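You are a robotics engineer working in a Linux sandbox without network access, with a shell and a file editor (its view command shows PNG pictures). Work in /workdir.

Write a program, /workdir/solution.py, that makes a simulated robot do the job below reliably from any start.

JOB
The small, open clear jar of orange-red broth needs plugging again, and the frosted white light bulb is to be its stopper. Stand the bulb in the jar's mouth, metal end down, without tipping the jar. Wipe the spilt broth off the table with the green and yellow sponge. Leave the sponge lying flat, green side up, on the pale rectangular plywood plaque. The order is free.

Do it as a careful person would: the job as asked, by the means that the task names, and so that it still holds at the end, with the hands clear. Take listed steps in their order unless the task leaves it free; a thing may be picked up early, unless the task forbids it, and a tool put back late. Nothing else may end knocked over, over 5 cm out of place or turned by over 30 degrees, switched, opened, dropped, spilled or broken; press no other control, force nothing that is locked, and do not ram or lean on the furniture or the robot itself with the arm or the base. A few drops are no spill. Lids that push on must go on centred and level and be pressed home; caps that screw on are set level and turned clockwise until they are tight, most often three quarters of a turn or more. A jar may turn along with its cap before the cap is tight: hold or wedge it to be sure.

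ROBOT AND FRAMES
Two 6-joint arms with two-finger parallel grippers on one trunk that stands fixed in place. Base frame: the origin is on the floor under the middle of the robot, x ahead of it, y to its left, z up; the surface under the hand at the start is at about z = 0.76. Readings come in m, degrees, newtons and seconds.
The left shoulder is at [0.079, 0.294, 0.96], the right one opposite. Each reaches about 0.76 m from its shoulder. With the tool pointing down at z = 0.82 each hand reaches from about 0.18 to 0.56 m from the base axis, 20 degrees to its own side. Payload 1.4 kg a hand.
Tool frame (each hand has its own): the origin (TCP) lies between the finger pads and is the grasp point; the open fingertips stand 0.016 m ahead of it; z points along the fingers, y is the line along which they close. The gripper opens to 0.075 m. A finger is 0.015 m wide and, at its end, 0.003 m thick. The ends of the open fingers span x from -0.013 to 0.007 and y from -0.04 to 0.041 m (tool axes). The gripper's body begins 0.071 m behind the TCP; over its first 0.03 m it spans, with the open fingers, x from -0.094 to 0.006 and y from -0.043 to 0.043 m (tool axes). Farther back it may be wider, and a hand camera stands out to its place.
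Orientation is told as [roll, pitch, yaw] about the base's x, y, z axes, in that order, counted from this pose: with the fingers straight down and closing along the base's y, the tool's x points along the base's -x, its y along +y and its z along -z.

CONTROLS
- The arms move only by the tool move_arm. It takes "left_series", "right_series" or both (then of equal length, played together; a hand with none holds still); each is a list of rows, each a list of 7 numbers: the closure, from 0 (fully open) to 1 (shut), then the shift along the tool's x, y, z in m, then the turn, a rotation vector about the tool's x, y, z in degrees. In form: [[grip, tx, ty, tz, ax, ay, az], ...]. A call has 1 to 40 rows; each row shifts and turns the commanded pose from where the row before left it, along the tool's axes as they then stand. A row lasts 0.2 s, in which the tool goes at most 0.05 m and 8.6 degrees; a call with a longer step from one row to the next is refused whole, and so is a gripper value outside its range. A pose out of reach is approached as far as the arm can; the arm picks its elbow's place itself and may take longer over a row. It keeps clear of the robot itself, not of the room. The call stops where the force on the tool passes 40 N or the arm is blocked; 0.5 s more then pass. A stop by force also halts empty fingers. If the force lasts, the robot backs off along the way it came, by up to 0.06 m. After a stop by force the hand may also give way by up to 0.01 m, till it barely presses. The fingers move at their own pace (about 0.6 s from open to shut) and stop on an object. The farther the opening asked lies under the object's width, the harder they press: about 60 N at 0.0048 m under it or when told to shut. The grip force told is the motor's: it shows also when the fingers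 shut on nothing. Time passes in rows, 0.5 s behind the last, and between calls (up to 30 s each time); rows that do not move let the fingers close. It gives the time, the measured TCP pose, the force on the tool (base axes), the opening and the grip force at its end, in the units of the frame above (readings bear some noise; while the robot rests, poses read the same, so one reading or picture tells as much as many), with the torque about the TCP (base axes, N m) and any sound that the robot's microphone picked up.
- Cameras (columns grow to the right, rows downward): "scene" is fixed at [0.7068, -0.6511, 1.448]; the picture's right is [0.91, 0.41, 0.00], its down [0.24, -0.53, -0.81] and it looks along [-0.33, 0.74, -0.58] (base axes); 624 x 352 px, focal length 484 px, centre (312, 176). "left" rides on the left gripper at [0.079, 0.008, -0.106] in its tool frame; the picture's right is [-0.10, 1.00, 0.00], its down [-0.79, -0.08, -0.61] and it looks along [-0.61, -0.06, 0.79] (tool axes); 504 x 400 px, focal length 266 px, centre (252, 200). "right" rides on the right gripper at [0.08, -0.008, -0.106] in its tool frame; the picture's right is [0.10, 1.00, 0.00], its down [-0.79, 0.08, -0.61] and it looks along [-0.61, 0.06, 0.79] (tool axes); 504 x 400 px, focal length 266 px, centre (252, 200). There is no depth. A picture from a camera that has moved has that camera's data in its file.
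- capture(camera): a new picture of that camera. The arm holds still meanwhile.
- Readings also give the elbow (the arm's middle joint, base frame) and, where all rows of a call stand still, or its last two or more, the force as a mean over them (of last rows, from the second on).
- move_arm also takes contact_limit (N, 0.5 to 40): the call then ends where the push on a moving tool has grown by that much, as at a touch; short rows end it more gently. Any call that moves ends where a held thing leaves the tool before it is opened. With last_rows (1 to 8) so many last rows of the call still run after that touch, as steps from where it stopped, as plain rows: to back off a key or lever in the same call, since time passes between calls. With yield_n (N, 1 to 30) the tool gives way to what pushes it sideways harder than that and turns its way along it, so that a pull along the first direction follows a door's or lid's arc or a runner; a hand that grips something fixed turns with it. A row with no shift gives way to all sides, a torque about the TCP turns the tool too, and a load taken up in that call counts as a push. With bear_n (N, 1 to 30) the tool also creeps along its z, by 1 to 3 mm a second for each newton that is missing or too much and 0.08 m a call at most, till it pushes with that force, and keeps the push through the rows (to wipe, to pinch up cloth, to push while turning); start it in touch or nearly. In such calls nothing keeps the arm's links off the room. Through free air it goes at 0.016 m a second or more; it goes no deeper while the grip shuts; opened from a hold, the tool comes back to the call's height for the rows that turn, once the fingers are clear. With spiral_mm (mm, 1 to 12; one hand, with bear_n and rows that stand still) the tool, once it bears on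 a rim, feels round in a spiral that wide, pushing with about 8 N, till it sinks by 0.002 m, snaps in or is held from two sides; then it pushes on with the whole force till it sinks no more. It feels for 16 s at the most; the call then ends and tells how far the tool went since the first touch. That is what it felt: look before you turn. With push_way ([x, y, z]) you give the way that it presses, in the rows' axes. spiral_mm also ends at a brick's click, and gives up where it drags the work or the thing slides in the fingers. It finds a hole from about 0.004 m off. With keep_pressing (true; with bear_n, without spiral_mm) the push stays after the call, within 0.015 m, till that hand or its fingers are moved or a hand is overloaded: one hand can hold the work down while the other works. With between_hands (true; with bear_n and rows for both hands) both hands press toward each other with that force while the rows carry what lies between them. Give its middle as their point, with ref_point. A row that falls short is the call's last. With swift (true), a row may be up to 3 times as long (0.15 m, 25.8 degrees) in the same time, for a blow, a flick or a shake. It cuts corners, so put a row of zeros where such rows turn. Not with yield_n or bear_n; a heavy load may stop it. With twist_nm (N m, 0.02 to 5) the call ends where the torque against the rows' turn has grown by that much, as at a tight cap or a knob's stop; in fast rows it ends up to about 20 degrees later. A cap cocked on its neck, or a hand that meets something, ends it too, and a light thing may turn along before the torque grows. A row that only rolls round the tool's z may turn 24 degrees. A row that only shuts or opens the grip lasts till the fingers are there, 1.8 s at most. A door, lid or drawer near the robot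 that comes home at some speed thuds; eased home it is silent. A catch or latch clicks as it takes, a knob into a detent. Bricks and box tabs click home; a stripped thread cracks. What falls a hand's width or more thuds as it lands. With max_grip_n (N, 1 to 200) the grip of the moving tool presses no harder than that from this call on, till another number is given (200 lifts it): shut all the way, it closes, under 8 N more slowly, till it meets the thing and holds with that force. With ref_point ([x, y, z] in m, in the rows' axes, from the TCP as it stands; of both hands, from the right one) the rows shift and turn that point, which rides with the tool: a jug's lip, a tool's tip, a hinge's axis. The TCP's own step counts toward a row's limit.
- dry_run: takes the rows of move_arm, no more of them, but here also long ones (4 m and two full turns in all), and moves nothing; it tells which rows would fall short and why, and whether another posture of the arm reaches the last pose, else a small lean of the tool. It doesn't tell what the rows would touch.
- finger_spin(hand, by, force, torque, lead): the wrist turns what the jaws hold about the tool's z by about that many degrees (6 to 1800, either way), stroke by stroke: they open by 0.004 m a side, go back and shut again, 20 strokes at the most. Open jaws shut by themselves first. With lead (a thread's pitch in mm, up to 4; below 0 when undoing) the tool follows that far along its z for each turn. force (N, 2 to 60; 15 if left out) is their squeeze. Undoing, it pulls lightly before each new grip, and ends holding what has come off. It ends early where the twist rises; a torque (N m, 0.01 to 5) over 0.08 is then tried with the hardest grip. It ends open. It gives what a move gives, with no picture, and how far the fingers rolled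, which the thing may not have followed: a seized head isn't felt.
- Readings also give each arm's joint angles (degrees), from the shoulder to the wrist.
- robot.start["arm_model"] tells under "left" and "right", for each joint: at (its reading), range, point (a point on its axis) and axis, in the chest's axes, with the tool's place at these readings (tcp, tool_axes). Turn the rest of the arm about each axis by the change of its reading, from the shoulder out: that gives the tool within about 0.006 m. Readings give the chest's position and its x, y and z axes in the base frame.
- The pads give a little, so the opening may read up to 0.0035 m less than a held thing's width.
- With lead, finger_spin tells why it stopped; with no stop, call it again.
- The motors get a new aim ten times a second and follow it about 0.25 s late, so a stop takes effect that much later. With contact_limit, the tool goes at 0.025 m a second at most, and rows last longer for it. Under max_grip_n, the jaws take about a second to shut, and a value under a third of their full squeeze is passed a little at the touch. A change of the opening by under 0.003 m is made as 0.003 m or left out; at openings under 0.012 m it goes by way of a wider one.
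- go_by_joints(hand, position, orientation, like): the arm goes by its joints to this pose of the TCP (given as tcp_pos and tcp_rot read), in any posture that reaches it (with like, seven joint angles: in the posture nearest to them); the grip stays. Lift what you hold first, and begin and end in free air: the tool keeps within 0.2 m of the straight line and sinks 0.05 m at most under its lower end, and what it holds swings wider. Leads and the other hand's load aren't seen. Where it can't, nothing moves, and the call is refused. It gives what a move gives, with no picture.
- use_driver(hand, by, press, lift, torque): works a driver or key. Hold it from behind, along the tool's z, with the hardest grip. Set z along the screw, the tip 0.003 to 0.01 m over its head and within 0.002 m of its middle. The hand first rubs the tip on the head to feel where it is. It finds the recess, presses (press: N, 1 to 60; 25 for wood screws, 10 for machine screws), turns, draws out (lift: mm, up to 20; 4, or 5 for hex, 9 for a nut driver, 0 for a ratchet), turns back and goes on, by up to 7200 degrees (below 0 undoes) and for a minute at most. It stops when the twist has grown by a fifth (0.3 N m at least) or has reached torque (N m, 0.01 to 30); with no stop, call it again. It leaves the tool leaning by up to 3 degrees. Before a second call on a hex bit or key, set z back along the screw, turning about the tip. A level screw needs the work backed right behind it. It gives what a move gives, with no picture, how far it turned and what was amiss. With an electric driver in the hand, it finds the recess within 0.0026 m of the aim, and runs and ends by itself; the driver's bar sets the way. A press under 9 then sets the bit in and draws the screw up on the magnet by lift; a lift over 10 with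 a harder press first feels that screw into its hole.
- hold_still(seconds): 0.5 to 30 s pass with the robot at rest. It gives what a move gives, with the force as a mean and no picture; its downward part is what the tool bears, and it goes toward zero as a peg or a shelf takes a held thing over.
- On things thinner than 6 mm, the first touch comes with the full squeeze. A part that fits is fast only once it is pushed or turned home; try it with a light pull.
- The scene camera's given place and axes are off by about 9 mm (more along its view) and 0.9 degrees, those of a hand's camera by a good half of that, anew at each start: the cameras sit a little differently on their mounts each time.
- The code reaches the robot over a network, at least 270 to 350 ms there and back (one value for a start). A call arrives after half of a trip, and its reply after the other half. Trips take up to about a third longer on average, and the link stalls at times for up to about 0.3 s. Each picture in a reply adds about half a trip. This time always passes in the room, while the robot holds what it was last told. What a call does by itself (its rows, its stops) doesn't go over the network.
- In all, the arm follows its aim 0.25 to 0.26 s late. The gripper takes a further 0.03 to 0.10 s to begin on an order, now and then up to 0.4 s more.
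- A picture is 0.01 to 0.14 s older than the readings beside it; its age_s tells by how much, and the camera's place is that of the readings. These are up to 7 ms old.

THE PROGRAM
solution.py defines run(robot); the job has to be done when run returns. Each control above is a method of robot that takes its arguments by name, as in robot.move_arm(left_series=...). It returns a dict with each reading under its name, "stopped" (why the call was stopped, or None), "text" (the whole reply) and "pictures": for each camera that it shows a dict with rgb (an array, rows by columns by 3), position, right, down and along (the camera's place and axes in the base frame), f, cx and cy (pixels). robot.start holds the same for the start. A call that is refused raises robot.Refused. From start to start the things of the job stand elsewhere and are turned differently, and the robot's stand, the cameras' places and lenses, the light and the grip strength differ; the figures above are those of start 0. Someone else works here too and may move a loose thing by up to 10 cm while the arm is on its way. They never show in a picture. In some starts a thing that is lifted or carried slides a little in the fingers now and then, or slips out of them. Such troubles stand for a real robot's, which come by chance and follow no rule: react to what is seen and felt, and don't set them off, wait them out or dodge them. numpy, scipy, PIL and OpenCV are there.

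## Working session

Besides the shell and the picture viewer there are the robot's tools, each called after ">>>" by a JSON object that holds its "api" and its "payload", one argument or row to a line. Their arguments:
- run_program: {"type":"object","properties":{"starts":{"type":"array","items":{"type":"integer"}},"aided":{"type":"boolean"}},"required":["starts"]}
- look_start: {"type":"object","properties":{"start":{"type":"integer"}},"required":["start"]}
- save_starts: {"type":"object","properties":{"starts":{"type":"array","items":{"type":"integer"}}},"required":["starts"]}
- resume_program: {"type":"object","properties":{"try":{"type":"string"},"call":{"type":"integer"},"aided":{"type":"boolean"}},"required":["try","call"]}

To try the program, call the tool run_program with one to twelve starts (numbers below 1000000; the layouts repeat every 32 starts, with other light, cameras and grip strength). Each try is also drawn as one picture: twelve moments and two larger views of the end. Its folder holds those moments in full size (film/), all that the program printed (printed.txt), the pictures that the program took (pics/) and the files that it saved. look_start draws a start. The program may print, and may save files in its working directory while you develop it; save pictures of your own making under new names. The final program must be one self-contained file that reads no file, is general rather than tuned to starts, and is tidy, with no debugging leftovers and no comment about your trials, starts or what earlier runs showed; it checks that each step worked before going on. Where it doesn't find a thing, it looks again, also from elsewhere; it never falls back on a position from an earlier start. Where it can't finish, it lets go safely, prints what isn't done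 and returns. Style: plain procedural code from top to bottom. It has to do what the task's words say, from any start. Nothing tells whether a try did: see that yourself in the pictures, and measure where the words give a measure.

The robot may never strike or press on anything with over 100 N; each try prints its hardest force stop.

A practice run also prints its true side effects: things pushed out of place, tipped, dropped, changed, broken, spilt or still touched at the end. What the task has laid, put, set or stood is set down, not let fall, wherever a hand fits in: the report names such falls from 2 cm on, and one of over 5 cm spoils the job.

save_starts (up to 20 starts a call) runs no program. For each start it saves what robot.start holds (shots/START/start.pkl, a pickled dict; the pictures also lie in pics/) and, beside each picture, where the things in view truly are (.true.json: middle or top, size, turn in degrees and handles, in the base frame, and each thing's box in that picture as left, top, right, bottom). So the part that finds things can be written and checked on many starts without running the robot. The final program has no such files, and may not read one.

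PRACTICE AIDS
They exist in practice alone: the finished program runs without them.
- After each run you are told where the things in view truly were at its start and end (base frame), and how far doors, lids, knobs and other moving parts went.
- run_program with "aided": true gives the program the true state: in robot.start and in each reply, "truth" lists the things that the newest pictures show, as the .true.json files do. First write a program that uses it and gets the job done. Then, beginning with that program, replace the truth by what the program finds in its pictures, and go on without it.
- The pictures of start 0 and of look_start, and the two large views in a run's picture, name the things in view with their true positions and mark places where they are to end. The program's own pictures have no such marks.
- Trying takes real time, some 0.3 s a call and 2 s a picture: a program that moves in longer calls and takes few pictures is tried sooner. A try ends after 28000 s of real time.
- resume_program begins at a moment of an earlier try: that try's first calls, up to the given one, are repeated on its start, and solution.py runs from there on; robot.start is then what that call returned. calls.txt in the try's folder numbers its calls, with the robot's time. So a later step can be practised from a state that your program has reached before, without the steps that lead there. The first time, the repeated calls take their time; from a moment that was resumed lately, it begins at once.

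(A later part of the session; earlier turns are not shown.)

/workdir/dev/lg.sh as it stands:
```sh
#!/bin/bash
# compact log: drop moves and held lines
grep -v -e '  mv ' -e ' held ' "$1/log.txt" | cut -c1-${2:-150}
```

>>> {"api": "run_program", "payload": {
  "starts": [10,11,12,13,14,15,16,17,18,19,20,21],
  "aided": true
}}

```text
start 10: the program ran to its end; ended at 226 s after 120 calls; force stops 0; side effects: none; picture: runs/010_start10/film.png
truly, at the start (base frame, m): frosted bulb middle [0.53, -0.14, 0.817], turned -90.0 degrees; bead jar top [0.609, -0.012, 0.764], turned -27.0 degrees; sponge middle [0.386, 0.072, 0.776]; plywood plaque top [0.357, -0.098, 0.772], turned 102.0 degrees; plywood plaque middle [0.357, -0.098, 0.766], turned -170.0 degrees; bead jar middle [0.609, -0.012, 0.809], turned -27.0 degrees; white mixing cup middle [0.53, -0.14, 0.79], turned -90.0 degrees; wide craft stick middle [0.714, 0.113, 0.761], turned -23.0 degrees
truly, at the end (base frame, m): frosted bulb middle [0.609, -0.012, 0.856], turned -79.0 degrees; bead jar top [0.609, -0.012, 0.764], turned -27.0 degrees; sponge middle [0.361, -0.089, 0.788]; plywood plaque top [0.357, -0.098, 0.772], turned 102.0 degrees; plywood plaque middle [0.357, -0.098, 0.766], turned -170.0 degrees; white mixing cup middle [0.53, -0.14, 0.79], turned -90.0 degrees; tweezers arm middle [0.651, -0.385, 0.764], turned to -0.0 degrees (shut 0.0, open 4.0); tweezers middle [0.661, -0.377, 0.764], turned -90.0 degrees
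truly, parts that move: turntable plate turns from 0 (shut) to 360 (open) degrees: -0 at the start, -0 to -0 on the way, -0 at the end; tweezers arm turns from 0 (shut) to 4 (open) degrees: -0 at the start, -0 to -0 on the way, -0 at the end; glue gun trigger turns from 0 (shut) to 20 (open) degrees: -0 at the start, -0 to -0 on the way, -0 at the end

start 11: the program ran to its end; ended at 211 s after 110 calls; force stops 0; side effects: none; picture: runs/010_start11/film.png
truly, at the start (base frame, m): frosted bulb middle [0.48, -0.09, 0.817], turned -90.0 degrees; bead jar top [0.575, 0.008, 0.764], turned -86.0 degrees; sponge middle [0.409, 0.286, 0.776]; plywood plaque top [0.386, 0.108, 0.772], turned 99.0 degrees; plywood plaque middle [0.386, 0.108, 0.766], turned -173.0 degrees; tweezers arm middle [0.601, -0.335, 0.764], turned to -0.0 degrees (shut 0.0, open 4.0); tweezers middle [0.611, -0.327, 0.764], turned -90.0 degrees; bead jar middle [0.575, 0.008, 0.809], turned -86.0 degrees; wide craft stick middle [0.664, 0.163, 0.761], turned -23.0 degrees; hard rubber glue board middle [0.64, -0.51, 0.761], turned -88.0 degrees; white mixing cup middle [0.48, -0.09, 0.79], turned -90.0 degrees
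truly, at the end (base frame, m): frosted bulb middle [0.575, 0.008, 0.856], turned -85.0 degrees; bead jar top [0.575, 0.008, 0.764], turned -86.0 degrees; sponge middle [0.388, 0.108, 0.788]; plywood plaque top [0.386, 0.108, 0.772], turned 99.0 degrees; plywood plaque middle [0.386, 0.108, 0.766], turned -173.0 degrees; tweezers arm middle [0.601, -0.335, 0.764], turned to -0.0 degrees (shut 0.0, open 4.0); tweezers middle [0.611, -0.327, 0.764], turned -90.0 degrees; white mixing cup middle [0.48, -0.09, 0.79], turned -90.0 degrees; hard rubber glue board middle [0.64, -0.51, 0.761], turned -88.0 degrees
truly, parts that move: tweezers arm turns from 0 (shut) to 4 (open) degrees: -0 at the start, -0 to -0 on the way, -0 at the end; turntable plate turns from 0 (shut) to 360 (open) degrees: -0 at the start, -0 to -0 on the way, -0 at the end; glue gun trigger turns from 0 (shut) to 20 (open) degrees: -0 at the start, -0 to -0 on the way, -0 at the end

start 12: the program ran to its end; ended at 212 s after 104 calls; force stops 0; side effects: none; picture: runs/010_start12/film.png
truly, at the start (base frame, m): frosted bulb middle [0.48, -0.19, 0.817], turned -90.0 degrees; bead jar top [0.48, -0.064, 0.764], turned 65.0 degrees; sponge middle [0.36, 0.191, 0.776]; plywood plaque top [0.358, -0.177, 0.772], turned 52.0 degrees; bead jar middle [0.48, -0.064, 0.809], turned 65.0 degrees; plywood plaque middle [0.358, -0.177, 0.766], turned 140.0 degrees; white mixing cup middle [0.48, -0.19, 0.79], turned -90.0 degrees; wide craft stick middle [0.664, 0.063, 0.761], turned -23.0 degrees; tweezers arm middle [0.601, -0.435, 0.764], turned to -0.0 degrees (shut 0.0, open 4.0); tweezers middle [0.611, -0.427, 0.764], turned -90.0 degrees
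truly, at the end (base frame, m): frosted bulb middle [0.48, -0.064, 0.856], turned -76.0 degrees; bead jar top [0.48, -0.064, 0.764], turned 65.0 degrees; sponge middle [0.362, -0.18, 0.788]; plywood plaque top [0.358, -0.177, 0.772], turned 52.0 degrees; plywood plaque middle [0.358, -0.177, 0.766], turned 140.0 degrees; white mixing cup middle [0.48, -0.19, 0.79], turned -90.0 degrees; tweezers middle [0.611, -0.427, 0.764], turned -90.0 degrees; tweezers arm middle [0.601, -0.435, 0.764], turned to -0.0 degrees (shut 0.0, open 4.0); sanding block middle [0.555, 0.56, 0.775], turned -90.0 degrees; bead jar middle [0.48, -0.064, 0.809], turned 65.0 degrees
truly, parts that move: tweezers arm turns from 0 (shut) to 4 (open) degrees: -0 at the start, -0 to -0 on the way, -0 at the end; turntable plate turns from 0 (shut) to 360 (open) degrees: -0 at the start, -0 to -0 on the way, -0 at the end; glue gun trigger turns from 0 (shut) to 20 (open) degrees: -0 at the start, -0 to -0 on the way, -0 at the end

start 13: the program ran to its end; ended at 206 s after 104 calls; force stops 0; side effects: none; picture: runs/010_start13/film.png
truly, at the start (base frame, m): frosted bulb middle [0.43, -0.14, 0.817], turned -90.0 degrees; bead jar top [0.473, -0.045, 0.764], turned -44.0 degrees; sponge middle [0.285, 0.2, 0.776]; plywood plaque top [0.309, 0.008, 0.772], turned -36.0 degrees; plywood plaque middle [0.309, 0.008, 0.766], turned 52.0 degrees; bead jar middle [0.473, -0.045, 0.809], turned -44.0 degrees; tweezers arm middle [0.551, -0.385, 0.764], turned to -0.0 degrees (shut 0.0, open 4.0); tweezers middle [0.561, -0.377, 0.764], turned -90.0 degrees; white mixing cup middle [0.43, -0.14, 0.79], turned -90.0 degrees; wide craft stick middle [0.614, 0.113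, 0.761], turned -23.0 degrees; hard rubber glue board middle [0.59, -0.56, 0.761], turned -88.0 degrees
truly, at the end (base frame, m): frosted bulb middle [0.473, -0.046, 0.856], turned -77.0 degrees; bead jar top [0.473, -0.045, 0.764], turned -44.0 degrees; sponge middle [0.305, 0.009, 0.788]; plywood plaque top [0.309, 0.008, 0.772], turned -36.0 degrees; tweezers arm middle [0.551, -0.385, 0.764], turned to -0.0 degrees (shut 0.0, open 4.0); tweezers middle [0.561, -0.377, 0.764], turned -90.0 degrees; white mixing cup middle [0.43, -0.14, 0.79], turned -90.0 degrees; sanding block middle [0.505, 0.61, 0.775], turned -90.0 degrees; hard rubber glue board middle [0.59, -0.56, 0.761], turned -88.0 degrees; plywood plaque middle [0.309, 0.008, 0.766], turned 52.0 degrees; turntable plate middle [0.63, 0.55, 0.803], turned to -0.0 degrees (shut 0.0, open 360.0)
truly, parts that move: tweezers arm turns from 0 (shut) to 4 (open) degrees: -0 at the start, -0 to -0 on the way, -0 at the end; turntable plate turns from 0 (shut) to 360 (open) degrees: -0 at the start, -0 to -0 on the way, -0 at the end; glue gun trigger turns from 0 (shut) to 20 (open) degrees: -0 at the start, -0 to -0 on the way, -0 at the end

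start 14: the program ran to its end; ended at 271 s after 146 calls; force stops 0; side effects: none; picture: runs/010_start14/film.png
truly, at the start (base frame, m): frosted bulb middle [0.48, -0.19, 0.817], turned -90.0 degrees; bead jar top [0.606, -0.081, 0.764], turned -90.0 degrees; sponge middle [0.477, 0.225, 0.776]; plywood plaque top [0.289, -0.046, 0.772], turned 133.0 degrees; plywood plaque middle [0.289, -0.046, 0.766], turned -139.0 degrees; tweezers arm middle [0.601, -0.435, 0.764], turned to -0.0 degrees (shut 0.0, open 4.0); tweezers middle [0.611, -0.427, 0.764], turned -90.0 degrees; hard rubber glue board middle [0.64, -0.61, 0.761], turned -88.0 degrees; wide craft stick middle [0.664, 0.063, 0.761], turned -23.0 degrees; bead jar middle [0.606, -0.081, 0.809], turned -90.0 degrees; white mixing cup middle [0.48, -0.19, 0.79], turned -90.0 degrees; plywood disc middle [0.6, -0.8, 0.763], turned -50.0 degrees; plastic grass tuft middle [0.726, -0.467, 0.769], turned -102.0 degrees
truly, at the end (base frame, m): frosted bulb middle [0.605, -0.081, 0.856], turned -89.0 degrees; bead jar top [0.606, -0.081, 0.764], turned -90.0 degrees; sponge middle [0.28, -0.048, 0.788]; plywood plaque top [0.289, -0.046, 0.772], turned 133.0 degrees; white mixing cup middle [0.48, -0.19, 0.79], turned -90.0 degrees; sanding block middle [0.555, 0.56, 0.775], turned -90.0 degrees; tweezers middle [0.611, -0.427, 0.764], turned -90.0 degrees; tweezers arm middle [0.601, -0.435, 0.764], turned to -0.0 degrees (shut 0.0, open 4.0); plywood plaque middle [0.289, -0.046, 0.766], turned -139.0 degrees
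truly, parts that move: tweezers arm turns from 0 (shut) to 4 (open) degrees: -0 at the start, -0 to -0 on the way, -0 at the end; turntable plate turns from 0 (shut) to 360 (open) degrees: -0 at the start, -0 to -0 on the way, -0 at the end; glue gun trigger turns from 0 (shut) to 20 (open) degrees: -0 at the start, -0 to -0 on the way, -0 at the end; glue gun switch slides from 0 (shut) to 6 (open) mm: -0 at the start, -0 to -0 on the way, -0 at the end
the sponge is not on the plaque

start 15: the program ran to its end; ended at 207 s after 112 calls; force stops 0; side effects: none; picture: runs/010_start15/film.png
truly, at the start (base frame, m): frosted bulb middle [0.48, -0.19, 0.817], turned -90.0 degrees; bead jar top [0.552, -0.07, 0.764], turned 9.0 degrees; sponge middle [0.357, 0.178, 0.776]; plywood plaque top [0.375, -0.014, 0.772], turned 93.0 degrees; plywood plaque middle [0.375, -0.014, 0.766], turned -179.0 degrees; bead jar middle [0.552, -0.07, 0.809], turned 9.0 degrees; tweezers arm middle [0.601, -0.435, 0.764], turned to -0.0 degrees (shut 0.0, open 4.0); tweezers middle [0.611, -0.427, 0.764], turned -90.0 degrees; white mixing cup middle [0.48, -0.19, 0.79], turned -90.0 degrees; wide craft stick middle [0.664, 0.063, 0.761], turned -23.0 degrees; hard rubber glue board middle [0.64, -0.61, 0.761], turned -88.0 degrees
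truly, at the end (base frame, m): frosted bulb middle [0.551, -0.071, 0.856], turned -81.0 degrees; bead jar top [0.552, -0.07, 0.764], turned 9.0 degrees; sponge middle [0.378, -0.014, 0.788]; plywood plaque top [0.375, -0.014, 0.772], turned 93.0 degrees; white mixing cup middle [0.48, -0.19, 0.79], turned -90.0 degrees; tweezers middle [0.611, -0.427, 0.764], turned -90.0 degrees; tweezers arm middle [0.601, -0.435, 0.764], turned to -0.0 degrees (shut 0.0, open 4.0); sanding block middle [0.555, 0.56, 0.775], turned -90.0 degrees; plywood plaque middle [0.375, -0.014, 0.766], turned -179.0 degrees
truly, parts that move: tweezers arm turns from 0 (shut) to 4 (open) degrees: -0 at the start, -0 to -0 on the way, -0 at the end; turntable plate turns from 0 (shut) to 360 (open) degrees: -0 at the start, -0 to -0 on the way, -0 at the end; glue gun trigger turns from 0 (shut) to 20 (open) degrees: -0 at the start, -0 to -0 on the way, -0 at the end

start 16: the program ran to its end; ended at 204 s after 106 calls; force stops 0; side effects: none; picture: runs/010_start16/film.png
truly, at the start (base frame, m): frosted bulb middle [0.43, -0.14, 0.817], turned -90.0 degrees; bead jar top [0.42, -0.003, 0.764], turned -16.0 degrees; sponge middle [0.28, 0.228, 0.776]; plywood plaque top [0.283, -0.01, 0.772], turned -88.0 degrees; bead jar middle [0.42, -0.003, 0.809], turned -16.0 degrees; plywood plaque middle [0.283, -0.01, 0.766], turned 0.0 degrees; tweezers arm middle [0.551, -0.385, 0.764], turned to -0.0 degrees (shut 0.0, open 4.0); tweezers middle [0.561, -0.377, 0.764], turned -90.0 degrees; wide craft stick middle [0.614, 0.113, 0.761], turned -23.0 degrees; white mixing cup middle [0.43, -0.14, 0.79], turned -90.0 degrees; hard rubber glue board middle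 [0.59, -0.56, 0.761], turned -88.0 degrees; plastic grass tuft middle [0.676, -0.417, 0.769], turned -102.0 degrees
truly, at the end (base frame, m): frosted bulb middle [0.419, -0.003, 0.856], turned -74.0 degrees; bead jar top [0.42, -0.003, 0.764], turned -16.0 degrees; sponge middle [0.284, -0.01, 0.788]; plywood plaque top [0.283, -0.01, 0.772], turned -88.0 degrees; tweezers arm middle [0.551, -0.385, 0.764], turned to -0.0 degrees (shut 0.0, open 4.0); tweezers middle [0.561, -0.377, 0.764], turned -90.0 degrees; white mixing cup middle [0.43, -0.14, 0.79], turned -90.0 degrees; sanding block middle [0.505, 0.61, 0.775], turned -90.0 degrees; hard rubber glue board middle [0.59, -0.56, 0.761], turned -88.0 degrees; bead jar middle [0.42, -0.003, 0.809], turned -16.0 degrees; plywood plaque middle [0.283, -0.01, 0.766], turned 0.0 degrees; turntable plate middle [0.63, 0.55, 0.803], turned to -0.0 degrees (shut 0.0, open 360.0)
truly, parts that move: tweezers arm turns from 0 (shut) to 4 (open) degrees: -0 at the start, -0 to -0 on the way, -0 at the end; turntable plate turns from 0 (shut) to 360 (open) degrees: -0 at the start, -0 to -0 on the way, -0 at the end; glue gun trigger turns from 0 (shut) to 20 (open) degrees: -0 at the start, -0 to -0 on the way, -0 at the end

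start 17: the program ran to its end; ended at 205 s after 108 calls; force stops 0; side effects: none; picture: runs/010_start17/film.png
truly, at the start (base frame, m): frosted bulb middle [0.48, -0.14, 0.817], turned -90.0 degrees; bead jar top [0.638, -0.043, 0.764], turned -69.0 degrees; sponge middle [0.365, 0.076, 0.776]; plywood plaque top [0.305, -0.059, 0.772], turned 84.0 degrees; plywood plaque middle [0.305, -0.059, 0.766], turned 172.0 degrees; white mixing cup middle [0.48, -0.14, 0.79], turned -90.0 degrees; tweezers arm middle [0.601, -0.384, 0.764], turned to -0.0 degrees (shut 0.0, open 4.0); tweezers middle [0.611, -0.377, 0.764], turned -90.0 degrees; bead jar middle [0.638, -0.043, 0.809], turned -69.0 degrees; wide craft stick middle [0.663, 0.113, 0.761], turned -23.0 degrees; hard rubber glue board middle [0.64, -0.56, 0.761], turned -88.0 degrees
truly, at the end (base frame, m): frosted bulb middle [0.638, -0.043, 0.856], turned -86.0 degrees; bead jar top [0.638, -0.043, 0.764], turned -69.0 degrees; sponge middle [0.307, -0.058, 0.788]; plywood plaque top [0.305, -0.059, 0.772], turned 84.0 degrees; tweezers arm middle [0.601, -0.384, 0.764], turned to -0.0 degrees (shut 0.0, open 4.0); tweezers middle [0.611, -0.377, 0.764], turned -90.0 degrees; white mixing cup middle [0.48, -0.139, 0.79], turned -90.0 degrees; plywood plaque middle [0.305, -0.059, 0.766], turned 172.0 degrees; sanding block middle [0.555, 0.61, 0.775], turned -90.0 degrees
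truly, parts that move: tweezers arm turns from 0 (shut) to 4 (open) degrees: -0 at the start, -0 to -0 on the way, -0 at the end; turntable plate turns from 0 (shut) to 360 (open) degrees: -0 at the start, -0 to -0 on the way, -0 at the end; glue gun trigger turns from 0 (shut) to 20 (open) degrees: -0 at the start, -0 to -0 on the way, -0 at the end

start 18: the program ran to its end; ended at 264 s after 144 calls; force stops 0; side effects: none; picture: runs/010_start18/film.png
truly, at the start (base frame, m): frosted bulb middle [0.43, -0.14, 0.817], turned -90.0 degrees; bead jar top [0.579, 0.032, 0.764], turned -85.0 degrees; sponge middle [0.378, 0.279, 0.776]; plywood plaque top [0.268, -0.133, 0.772], turned 91.0 degrees; tweezers arm middle [0.551, -0.384, 0.764], turned to -0.0 degrees (shut 0.0, open 4.0); tweezers middle [0.561, -0.377, 0.764], turned -90.0 degrees; plywood plaque middle [0.268, -0.133, 0.766], turned 179.0 degrees; bead jar middle [0.579, 0.032, 0.809], turned -85.0 degrees; white mixing cup middle [0.43, -0.14, 0.79], turned -90.0 degrees; hard rubber glue board middle [0.59, -0.56, 0.761], turned -88.0 degrees; wide craft stick middle [0.613, 0.113, 0.761], turned -23.0 degrees
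truly, at the end (base frame, m): frosted bulb middle [0.579, 0.032, 0.856], turned -83.0 degrees; bead jar top [0.579, 0.032, 0.764], turned -85.0 degrees; sponge middle [0.268, -0.131, 0.788]; plywood plaque top [0.268, -0.133, 0.772], turned 90.0 degrees; tweezers arm middle [0.551, -0.384, 0.764], turned to -0.0 degrees (shut 0.0, open 4.0); tweezers middle [0.561, -0.377, 0.764], turned -90.0 degrees; plywood plaque middle [0.268, -0.133, 0.766], turned 178.0 degrees; white mixing cup middle [0.43, -0.14, 0.79], turned -90.0 degrees; sanding block middle [0.505, 0.61, 0.775], turned -90.0 degrees; hard rubber glue board middle [0.59, -0.56, 0.761], turned -88.0 degrees; turntable plate middle [0.63, 0.55, 0.803], turned to -0.0 degrees (shut 0.0, open 360.0)
truly, parts that move: tweezers arm turns from 0 (shut) to 4 (open) degrees: -0 at the start, -0 to -0 on the way, -0 at the end; turntable plate turns from 0 (shut) to 360 (open) degrees: -0 at the start, -0 to -0 on the way, -0 at the end; glue gun trigger turns from 0 (shut) to 20 (open) degrees: -0 at the start, -0 to -0 on the way, -0 at the end
the sponge is not on the plaque

start 19: the program ran to its end; ended at 222 s after 116 calls; force stops 0; side effects: none; picture: runs/010_start19/film.png
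truly, at the start (base frame, m): frosted bulb middle [0.53, -0.09, 0.817], turned -90.0 degrees; bead jar top [0.612, 0.032, 0.764], turned -55.0 degrees; sponge middle [0.402, 0.308, 0.776]; plywood plaque top [0.398, -0.02, 0.772], turned -92.0 degrees; plywood plaque middle [0.398, -0.02, 0.766], turned -4.0 degrees; bead jar middle [0.612, 0.032, 0.809], turned -55.0 degrees; white mixing cup middle [0.53, -0.09, 0.79], turned -90.0 degrees; tweezers arm middle [0.651, -0.334, 0.764], turned to -0.0 degrees (shut 0.0, open 4.0); tweezers middle [0.661, -0.327, 0.764], turned -90.0 degrees
truly, at the end (base frame, m): frosted bulb middle [0.613, 0.032, 0.856], turned -84.0 degrees; bead jar top [0.612, 0.032, 0.764], turned -55.0 degrees; sponge middle [0.402, -0.018, 0.788]; plywood plaque top [0.398, -0.02, 0.772], turned -92.0 degrees
truly, parts that move: tweezers arm turns from 0 (shut) to 4 (open) degrees: -0 at the start, -0 to -0 on the way, -0 at the end; turntable plate turns from 0 (shut) to 360 (open) degrees: -0 at the start, -0 to -0 on the way, -0 at the end; glue gun trigger turns from 0 (shut) to 20 (open) degrees: -0 at the start, -0 to -0 on the way, -0 at the end

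start 20: the program ran to its end; ended at 217 s after 109 calls; force stops 0; side effects: none; picture: runs/010_start20/film.png
truly, at the start (base frame, m): frosted bulb middle [0.48, -0.09, 0.817], turned -90.0 degrees; bead jar top [0.604, -0.013, 0.764], turned -41.0 degrees; sponge middle [0.316, 0.146, 0.776]; plywood plaque top [0.291, -0.015, 0.772], turned 148.0 degrees; plywood plaque middle [0.291, -0.015, 0.766], turned -124.0 degrees; white mixing cup middle [0.48, -0.09, 0.79], turned -90.0 degrees; tweezers arm middle [0.601, -0.334, 0.764], turned to -0.0 degrees (shut 0.0, open 4.0); tweezers middle [0.611, -0.327, 0.764], turned -90.0 degrees; bead jar middle [0.604, -0.013, 0.809], turned -41.0 degrees; hard rubber glue board middle [0.64, -0.51, 0.761], turned -88.0 degrees; wide craft stick middle [0.663, 0.163, 0.761], turned -23.0 degrees
truly, at the end (base frame, m): frosted bulb middle [0.604, -0.013, 0.856], turned -100.0 degrees; bead jar top [0.604, -0.013, 0.764], turned -41.0 degrees; sponge middle [0.289, -0.015, 0.788]; plywood plaque top [0.291, -0.015, 0.772], turned 148.0 degrees; tweezers arm middle [0.601, -0.334, 0.764], turned to -0.0 degrees (shut 0.0, open 4.0); tweezers middle [0.611, -0.327, 0.764], turned -90.0 degrees; white mixing cup middle [0.48, -0.09, 0.79], turned -90.0 degrees; hard rubber glue board middle [0.64, -0.51, 0.761], turned -88.0 degrees; plywood plaque middle [0.291, -0.015, 0.766], turned -124.0 degrees
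truly, parts that move: tweezers arm turns from 0 (shut) to 4 (open) degrees: -0 at the start, -0 to -0 on the way, -0 at the end; turntable plate turns from 0 (shut) to 360 (open) degrees: -0 at the start, -0 to -0 on the way, -0 at the end; glue gun trigger turns from 0 (shut) to 20 (open) degrees: -0 at the start, -0 to -0 on the way, -0 at the end

start 21: the program ran to its end; ended at 349 s after 193 calls; force stops 0; side effects: sponge was dropped, not set down; picture: runs/010_start21/film.png
truly, at the start (base frame, m): frosted bulb middle [0.43, -0.19, 0.817], turned -90.0 degrees; bead jar top [0.332, -0.049, 0.764], turned 177.0 degrees; sponge middle [0.325, 0.136, 0.776]; plywood plaque top [0.294, -0.163, 0.772], turned -59.0 degrees; white mixing cup middle [0.43, -0.19, 0.79], turned -90.0 degrees; plywood plaque middle [0.294, -0.163, 0.766], turned 29.0 degrees; bead jar middle [0.332, -0.049, 0.809], turned 177.0 degrees; tweezers middle [0.561, -0.427, 0.764], turned -90.0 degrees; tweezers arm middle [0.551, -0.435, 0.764], turned to -0.0 degrees (shut 0.0, open 4.0); wide craft stick middle [0.614, 0.063, 0.761], turned -23.0 degrees
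truly, at the end (base frame, m): frosted bulb middle [0.43, -0.19, 0.817], turned -90.0 degrees; bead jar top [0.332, -0.049, 0.764], turned 177.0 degrees; sponge middle [0.261, -0.104, 0.782]; plywood plaque top [0.294, -0.163, 0.772], turned -59.0 degrees; white mixing cup middle [0.43, -0.19, 0.79], turned -90.0 degrees; plywood plaque middle [0.294, -0.163, 0.766], turned 29.0 degrees; bead jar middle [0.332, -0.049, 0.809], turned 177.0 degrees; tweezers middle [0.561, -0.427, 0.764], turned -90.0 degrees; tweezers arm middle [0.551, -0.435, 0.764], turned to -0.0 degrees (shut 0.0, open 4.0); wide craft stick middle [0.625, 0.079, 0.761], turned -43.0 degrees
truly, parts that move: tweezers arm turns from 0 (shut) to 4 (open) degrees: -0 at the start, -0 to -0 on the way, -0 at the end; turntable plate turns from 0 (shut) to 360 (open) degrees: -0 at the start, -0 to -0 on the way, -0 at the end
the sponge is not on the plaque
the sponge slipped out of the hand
the sponge slipped out of the hand
could not get at the sponge
```

```bash
cd /workdir; dev/lg.sh runs/010_start21 130 | sed -n '/wipe/,$p' | head -70; for s in 10 11 12 13 14 15 16 17 18 19 20; do echo == $s; grep -e 'TRUTH MOVED' -e '!!' -e 'spill left' runs/010_start$s/log.txt | grep -v 'MOVED bulb' | cut -c1-130; done
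```

```text
[25] > wipe
[28] look s:bu,ja,pl l: | bu(-11,1) ja(-9,1) pl(-10,1) 0.7s
[28] spill left (814, array([0.481, 0.095, 0.76 ]), array([0.06 , 0.074, 0.   ]))
[46]    TRUTH MOVED stick [  0.614   0.063   0.761 -23.      0.   ] -> [  0.625   0.079   0.761 -43.      0.   ]
[47] look s:bu,pl l:pl | bu(-11,1) pl(-10,0) 0.9s
[47] spill left None
[47] > lay_sponge
[50] look s:bu,ja,pl l: | bu(-11,0) ja(-8,1) pl(-10,1) 1.3s
[53] look s:bu,ja,pl l: | bu(-11,0) ja(-8,1) pl(-10,0) 1.0s
[64] > release left [(0.04, 0), (0.08, 0.02)]
[67]    TRUTH MOVED sponge [ 0.266 -0.107  0.908  9.574  0.   ] -> [ 0.261 -0.104  0.782 11.872  0.   ]
[68] look s:bu,ja,pl,sp l:bu,ja,st | bu(-11,-1) ja(-9,-1) pl(-10,-1) sp(-15,-3) st(-20,-10) 1.6s
[68] !! clean_up Setback the sponge is not on the plaque
[68] > recover
[69] > clean_up
[69] > look_around left
[72] look s:bu,ja,pl,sp l:bu,ja | bu(-11,-0) ja(-9,-0) pl(-10,-1) sp(-15,-3) 1.5s
[72] > pick_sponge
[76] look s:bu,ja,pl,sp l:pl | bu(-12,-1) ja(-9,-1) pl(-11,-1) sp(-15,-0) 2.2s
[79] look s:bu,ja,pl,sp l: | bu(-12,-1) ja(-10,-0) pl(-11,-1) sp(-15,-3) 2.2s
[88] !! pick_sponge Setback the sponge slipped out of the hand
[88] > recover
[90] > clean_up
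[90] > look_around left
[93] look s:bu,ja,pl,sp l:bu,ja,st | bu(-12,-0) ja(-9,-0) pl(-11,-1) sp(-15,-3) st(-14,-5) 1.7s
[93] > pick_sponge
[97] look s:bu,ja,pl,sp l:pl | bu(-12,-0) ja(-10,-0) pl(-11,-1) sp(-15,-2) 4.1s
[100] look s:bu,ja,pl,sp l: | bu(-12,-0) ja(-10,-0) pl(-11,-1) sp(-15,-3) 5.1s
[109] !! pick_sponge Setback the sponge slipped out of the hand
[109] > recover
[111] > clean_up
[111] > look_around left
[114] look s:bu,ja,pl,sp l:bu,ja | bu(-12,-0) ja(-10,-0) pl(-11,-1) sp(-15,-3) 1.6s
[114] > pick_sponge
[118] look s:bu,ja,pl l:pl | bu(-12,-0) ja(-10,-0) pl(-11,-1) 2.5s
[118] > look_around left ['sponge']
[121] look s:bu,ja,pl,sp l:bu,ja | bu(-12,-0) ja(-10,-0) pl(-11,-1) sp(-15,-3) 1.5s
[125] look s:bu,ja,pl l:ja,pl | bu(-12,-1) ja(-10,-1) pl(-11,-1) 2.5s
[125] > look_around left ['sponge']
[128] look s:bu,ja,pl,sp l:bu,ja | bu(-12,-1) ja(-10,-1) pl(-11,-1) sp(-13,-3) 1.6s
[131] look s:bu,ja,pl l:bu,ja,pl,st | bu(-12,-1) ja(-10,-1) pl(-11,-2) st(-21,-7) 2.5s
[131] > look_around left ['sponge']
[134] look s:bu,ja,pl,sp l:bu,ja,st | bu(-12,-1) ja(-10,-1) pl(-11,-2) sp(-13,-4) st(-15,-4) 1.4s
[138] look s:bu,ja,pl l:bu,ja,pl | bu(-12,-2) ja(-10,-1) pl(-11,-2) 2.2s
[138] > look_around left ['sponge']
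[141] look s:bu,ja,pl,sp l:bu,ja | bu(-12,-1) ja(-10,-1) pl(-11,-2) sp(-16,-4) 1.5s
[145] look s:bu,ja,pl l:ja,pl | bu(-12,-1) ja(-11,-1) pl(-12,-2) 2.4s
[145] > look_around left ['sponge']
[148] look s:bu,ja,pl,sp l:bu,ja | bu(-12,-1) ja(-10,-1) pl(-11,-2) sp(-16,-4) 1.5s
[151] look s:bu,ja,pl l:bu,ja,pl,st | bu(-12,-2) ja(-11,-1) pl(-11,-2) st(-22,-7) 2.4s
[151] > look_around left ['sponge']
[154] look s:bu,ja,pl,sp l:bu,ja | bu(-12,-1) ja(-11,-1) pl(-11,-2) sp(-14,-4) 1.3s
[158] look s:bu,ja,pl l:pl | bu(-12,-1) ja(-11,-1) pl(-11,-2) 2.0s
[158] > look_around left ['sponge']
[161] look s:bu,ja,pl,sp l:bu,ja,st | bu(-12,-1) ja(-11,-1) pl(-11,-2) sp(-16,-4) st(-16,-4) 1.2s
[164] look s:bu,ja,pl l:ja,pl,st | bu(-12,-1) ja(-11,-1) pl(-11,-2) st(-20,-8) 2.0s
[164] > look_around left ['sponge']
[167] look s:bu,ja,pl,sp l:bu,ja,st | bu(-12,-1) ja(-11,-1) pl(-11,-2) sp(-15,-4) st(-16,-4) 1.3s
[170] look s:bu,ja,pl l:ja,pl | bu(-12,-1) ja(-11,-1) pl(-12,-2) 1.9s
[170] > look_around left ['sponge']
[173] look s:bu,ja,pl,sp l:bu,ja,st | bu(-12,-1) ja(-11,-1) pl(-11,-2) sp(-16,-4) st(-16,-4) 1.4s
[177] look s:bu,ja,pl l:pl | bu(-12,-1) ja(-11,-1) pl(-12,-2) 2.1s
[177] > look_around left ['sponge']
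[180] look s:bu,ja,pl,sp l:bu,ja,st | bu(-12,-1) ja(-11,-1) pl(-11,-2) sp(-13,-5) st(-16,-4) 1.4s
[183] look s:bu,ja,pl l:bu,ja,pl,st | bu(-12,-1) ja(-11,-1) pl(-12,-2) st(-21,-6) 2.3s
[183] > look_around left ['sponge']
[186] look s:bu,ja,pl,sp l:bu,ja,st | bu(-12,-1) ja(-11,-1) pl(-12,-2) sp(-13,-4) st(-16,-4) 1.6s
[190] look s:bu,ja,pl l:pl | bu(-12,-1) ja(-11,-1) pl(-12,-2) 2.4s
[190] > look_around left ['sponge']
[193] look s:bu,ja,pl,sp l:bu,ja,st | bu(-12,-1) ja(-11,-1) pl(-11,-2) sp(-16,-4) st(-16,-4) 1.6s
== 10
[28] spill left (814, array([0.59 , 0.149, 0.76 ]), array([0.06 , 0.068, 0.   ]))
[49]    TRUTH MOVED stick [  0.714   0.113   0.761 -23.      0.   ] -> [  0.714   0.1     0.761 -12.      0.   ]
[50] spill left None
[66]    TRUTH MOVED sponge [ 0.362 -0.099  0.836  9.574  0.   ] -> [ 0.361 -0.089  0.788  6.411  0.   ]
== 11
[28] spill left (878, array([0.537, 0.206, 0.76 ]), array([0.062, 0.072, 0.   ]))
[47]    TRUTH MOVED stick [  0.664   0.163   0.761 -23.      0.   ] -> [  0.664   0.149   0.761 -11.      0.   ]
[48] spill left None
[61]    TRUTH MOVED sponge [0.387 0.105 0.834 6.53  0.   ] -> [0.388 0.108 0.788 6.093 0.   ]
== 12
[28] spill left (840, array([0.529, 0.097, 0.76 ]), array([0.062, 0.072, 0.   ]))
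[46]    TRUTH MOVED stick [  0.664   0.063   0.761 -23.      0.   ] -> [  0.668   0.071   0.761 -31.      0.   ]
[47] spill left None
[63]    TRUTH MOVED sponge [  0.359  -0.181   0.836 -39.894   0.   ] -> [  0.362  -0.18    0.788 -40.705   0.   ]
== 13
[28] spill left (822, array([0.479, 0.157, 0.76 ]), array([0.06, 0.07, 0.  ]))
[45]    TRUTH MOVED stick [  0.614   0.113   0.761 -23.      0.   ] -> [  0.617   0.121   0.761 -33.      0.   ]
[46] spill left None
[59]    TRUTH MOVED sponge [ 0.308  0.007  0.835 51.766  0.   ] -> [ 0.305  0.009  0.788 52.237  0.   ]
== 14
[28] spill left (939, array([0.537, 0.107, 0.76 ]), array([0.064, 0.072, 0.   ]))
[50] spill left None
[64]    TRUTH MOVED sponge [ 0.289 -0.046  0.832 40.638  0.   ] -> [ 0.294 -0.04   0.815 54.537  0.   ]
[67]    TRUTH MOVED sponge [ 0.294 -0.039  0.816 54.537  0.   ] -> [  0.358   0.018   0.782 -78.44    0.   ]
[68] !! clean_up Setback the sponge is not on the plaque
[97]    TRUTH MOVED sponge [ 0.282 -0.053  0.84  40.197  0.   ] -> [ 0.28  -0.048  0.788 39.764  0.   ]
== 15
[28] spill left (850, array([0.535, 0.102, 0.76 ]), array([0.062, 0.07 , 0.   ]))
[49] spill left None
[61]    TRUTH MOVED sponge [ 0.38  -0.014  0.835  1.029  0.   ] -> [ 0.378 -0.014  0.788  0.644  0.   ]
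== 16
[28] spill left (851, array([0.481, 0.15 , 0.76 ]), array([0.062, 0.072, 0.   ]))
[46]    TRUTH MOVED stick [  0.614   0.113   0.761 -23.      0.   ] -> [  0.616   0.118   0.761 -28.      0.   ]
[47] spill left None
[60]    TRUTH MOVED sponge [ 0.285 -0.012  0.835  1.348  0.   ] -> [ 0.284 -0.01   0.788 -0.637  0.   ]
== 17
[28] spill left (846, array([0.544, 0.147, 0.76 ]), array([0.06, 0.07, 0.  ]))
[46] spill left None
[63]    TRUTH MOVED sponge [ 0.305 -0.061  0.832 -7.21   0.   ] -> [ 0.307 -0.058  0.788 -9.934  0.   ]
== 18
[31] spill left (903, array([0.474, 0.155, 0.76 ]), array([0.064, 0.07 , 0.   ]))
[50] spill left None
[66]    TRUTH MOVED sponge [ 0.27  -0.13   0.836 -1.023  0.   ] -> [ 0.259 -0.149  0.788 -3.835  0.   ]
[67] !! clean_up Setback the sponge is not on the plaque
[99]    TRUTH MOVED sponge [ 0.267 -0.131  0.836 -1.356  0.   ] -> [ 0.268 -0.131  0.788 -2.559  0.   ]
== 19
[28] spill left (694, array([0.594, 0.203, 0.76 ]), array([0.058, 0.064, 0.   ]))
[49] spill left None
[64]    TRUTH MOVED sponge [ 0.401 -0.023  0.834 -4.821  0.   ] -> [ 0.402 -0.018  0.788 -8.31   0.   ]
== 20
[28] spill left (770, array([0.542, 0.196, 0.76 ]), array([0.06 , 0.068, 0.   ]))
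[49] spill left None
[62]    TRUTH MOVED sponge [ 0.29  -0.016  0.833 55.176  0.   ] -> [ 0.289 -0.015  0.788 56.31   0.   ]
```

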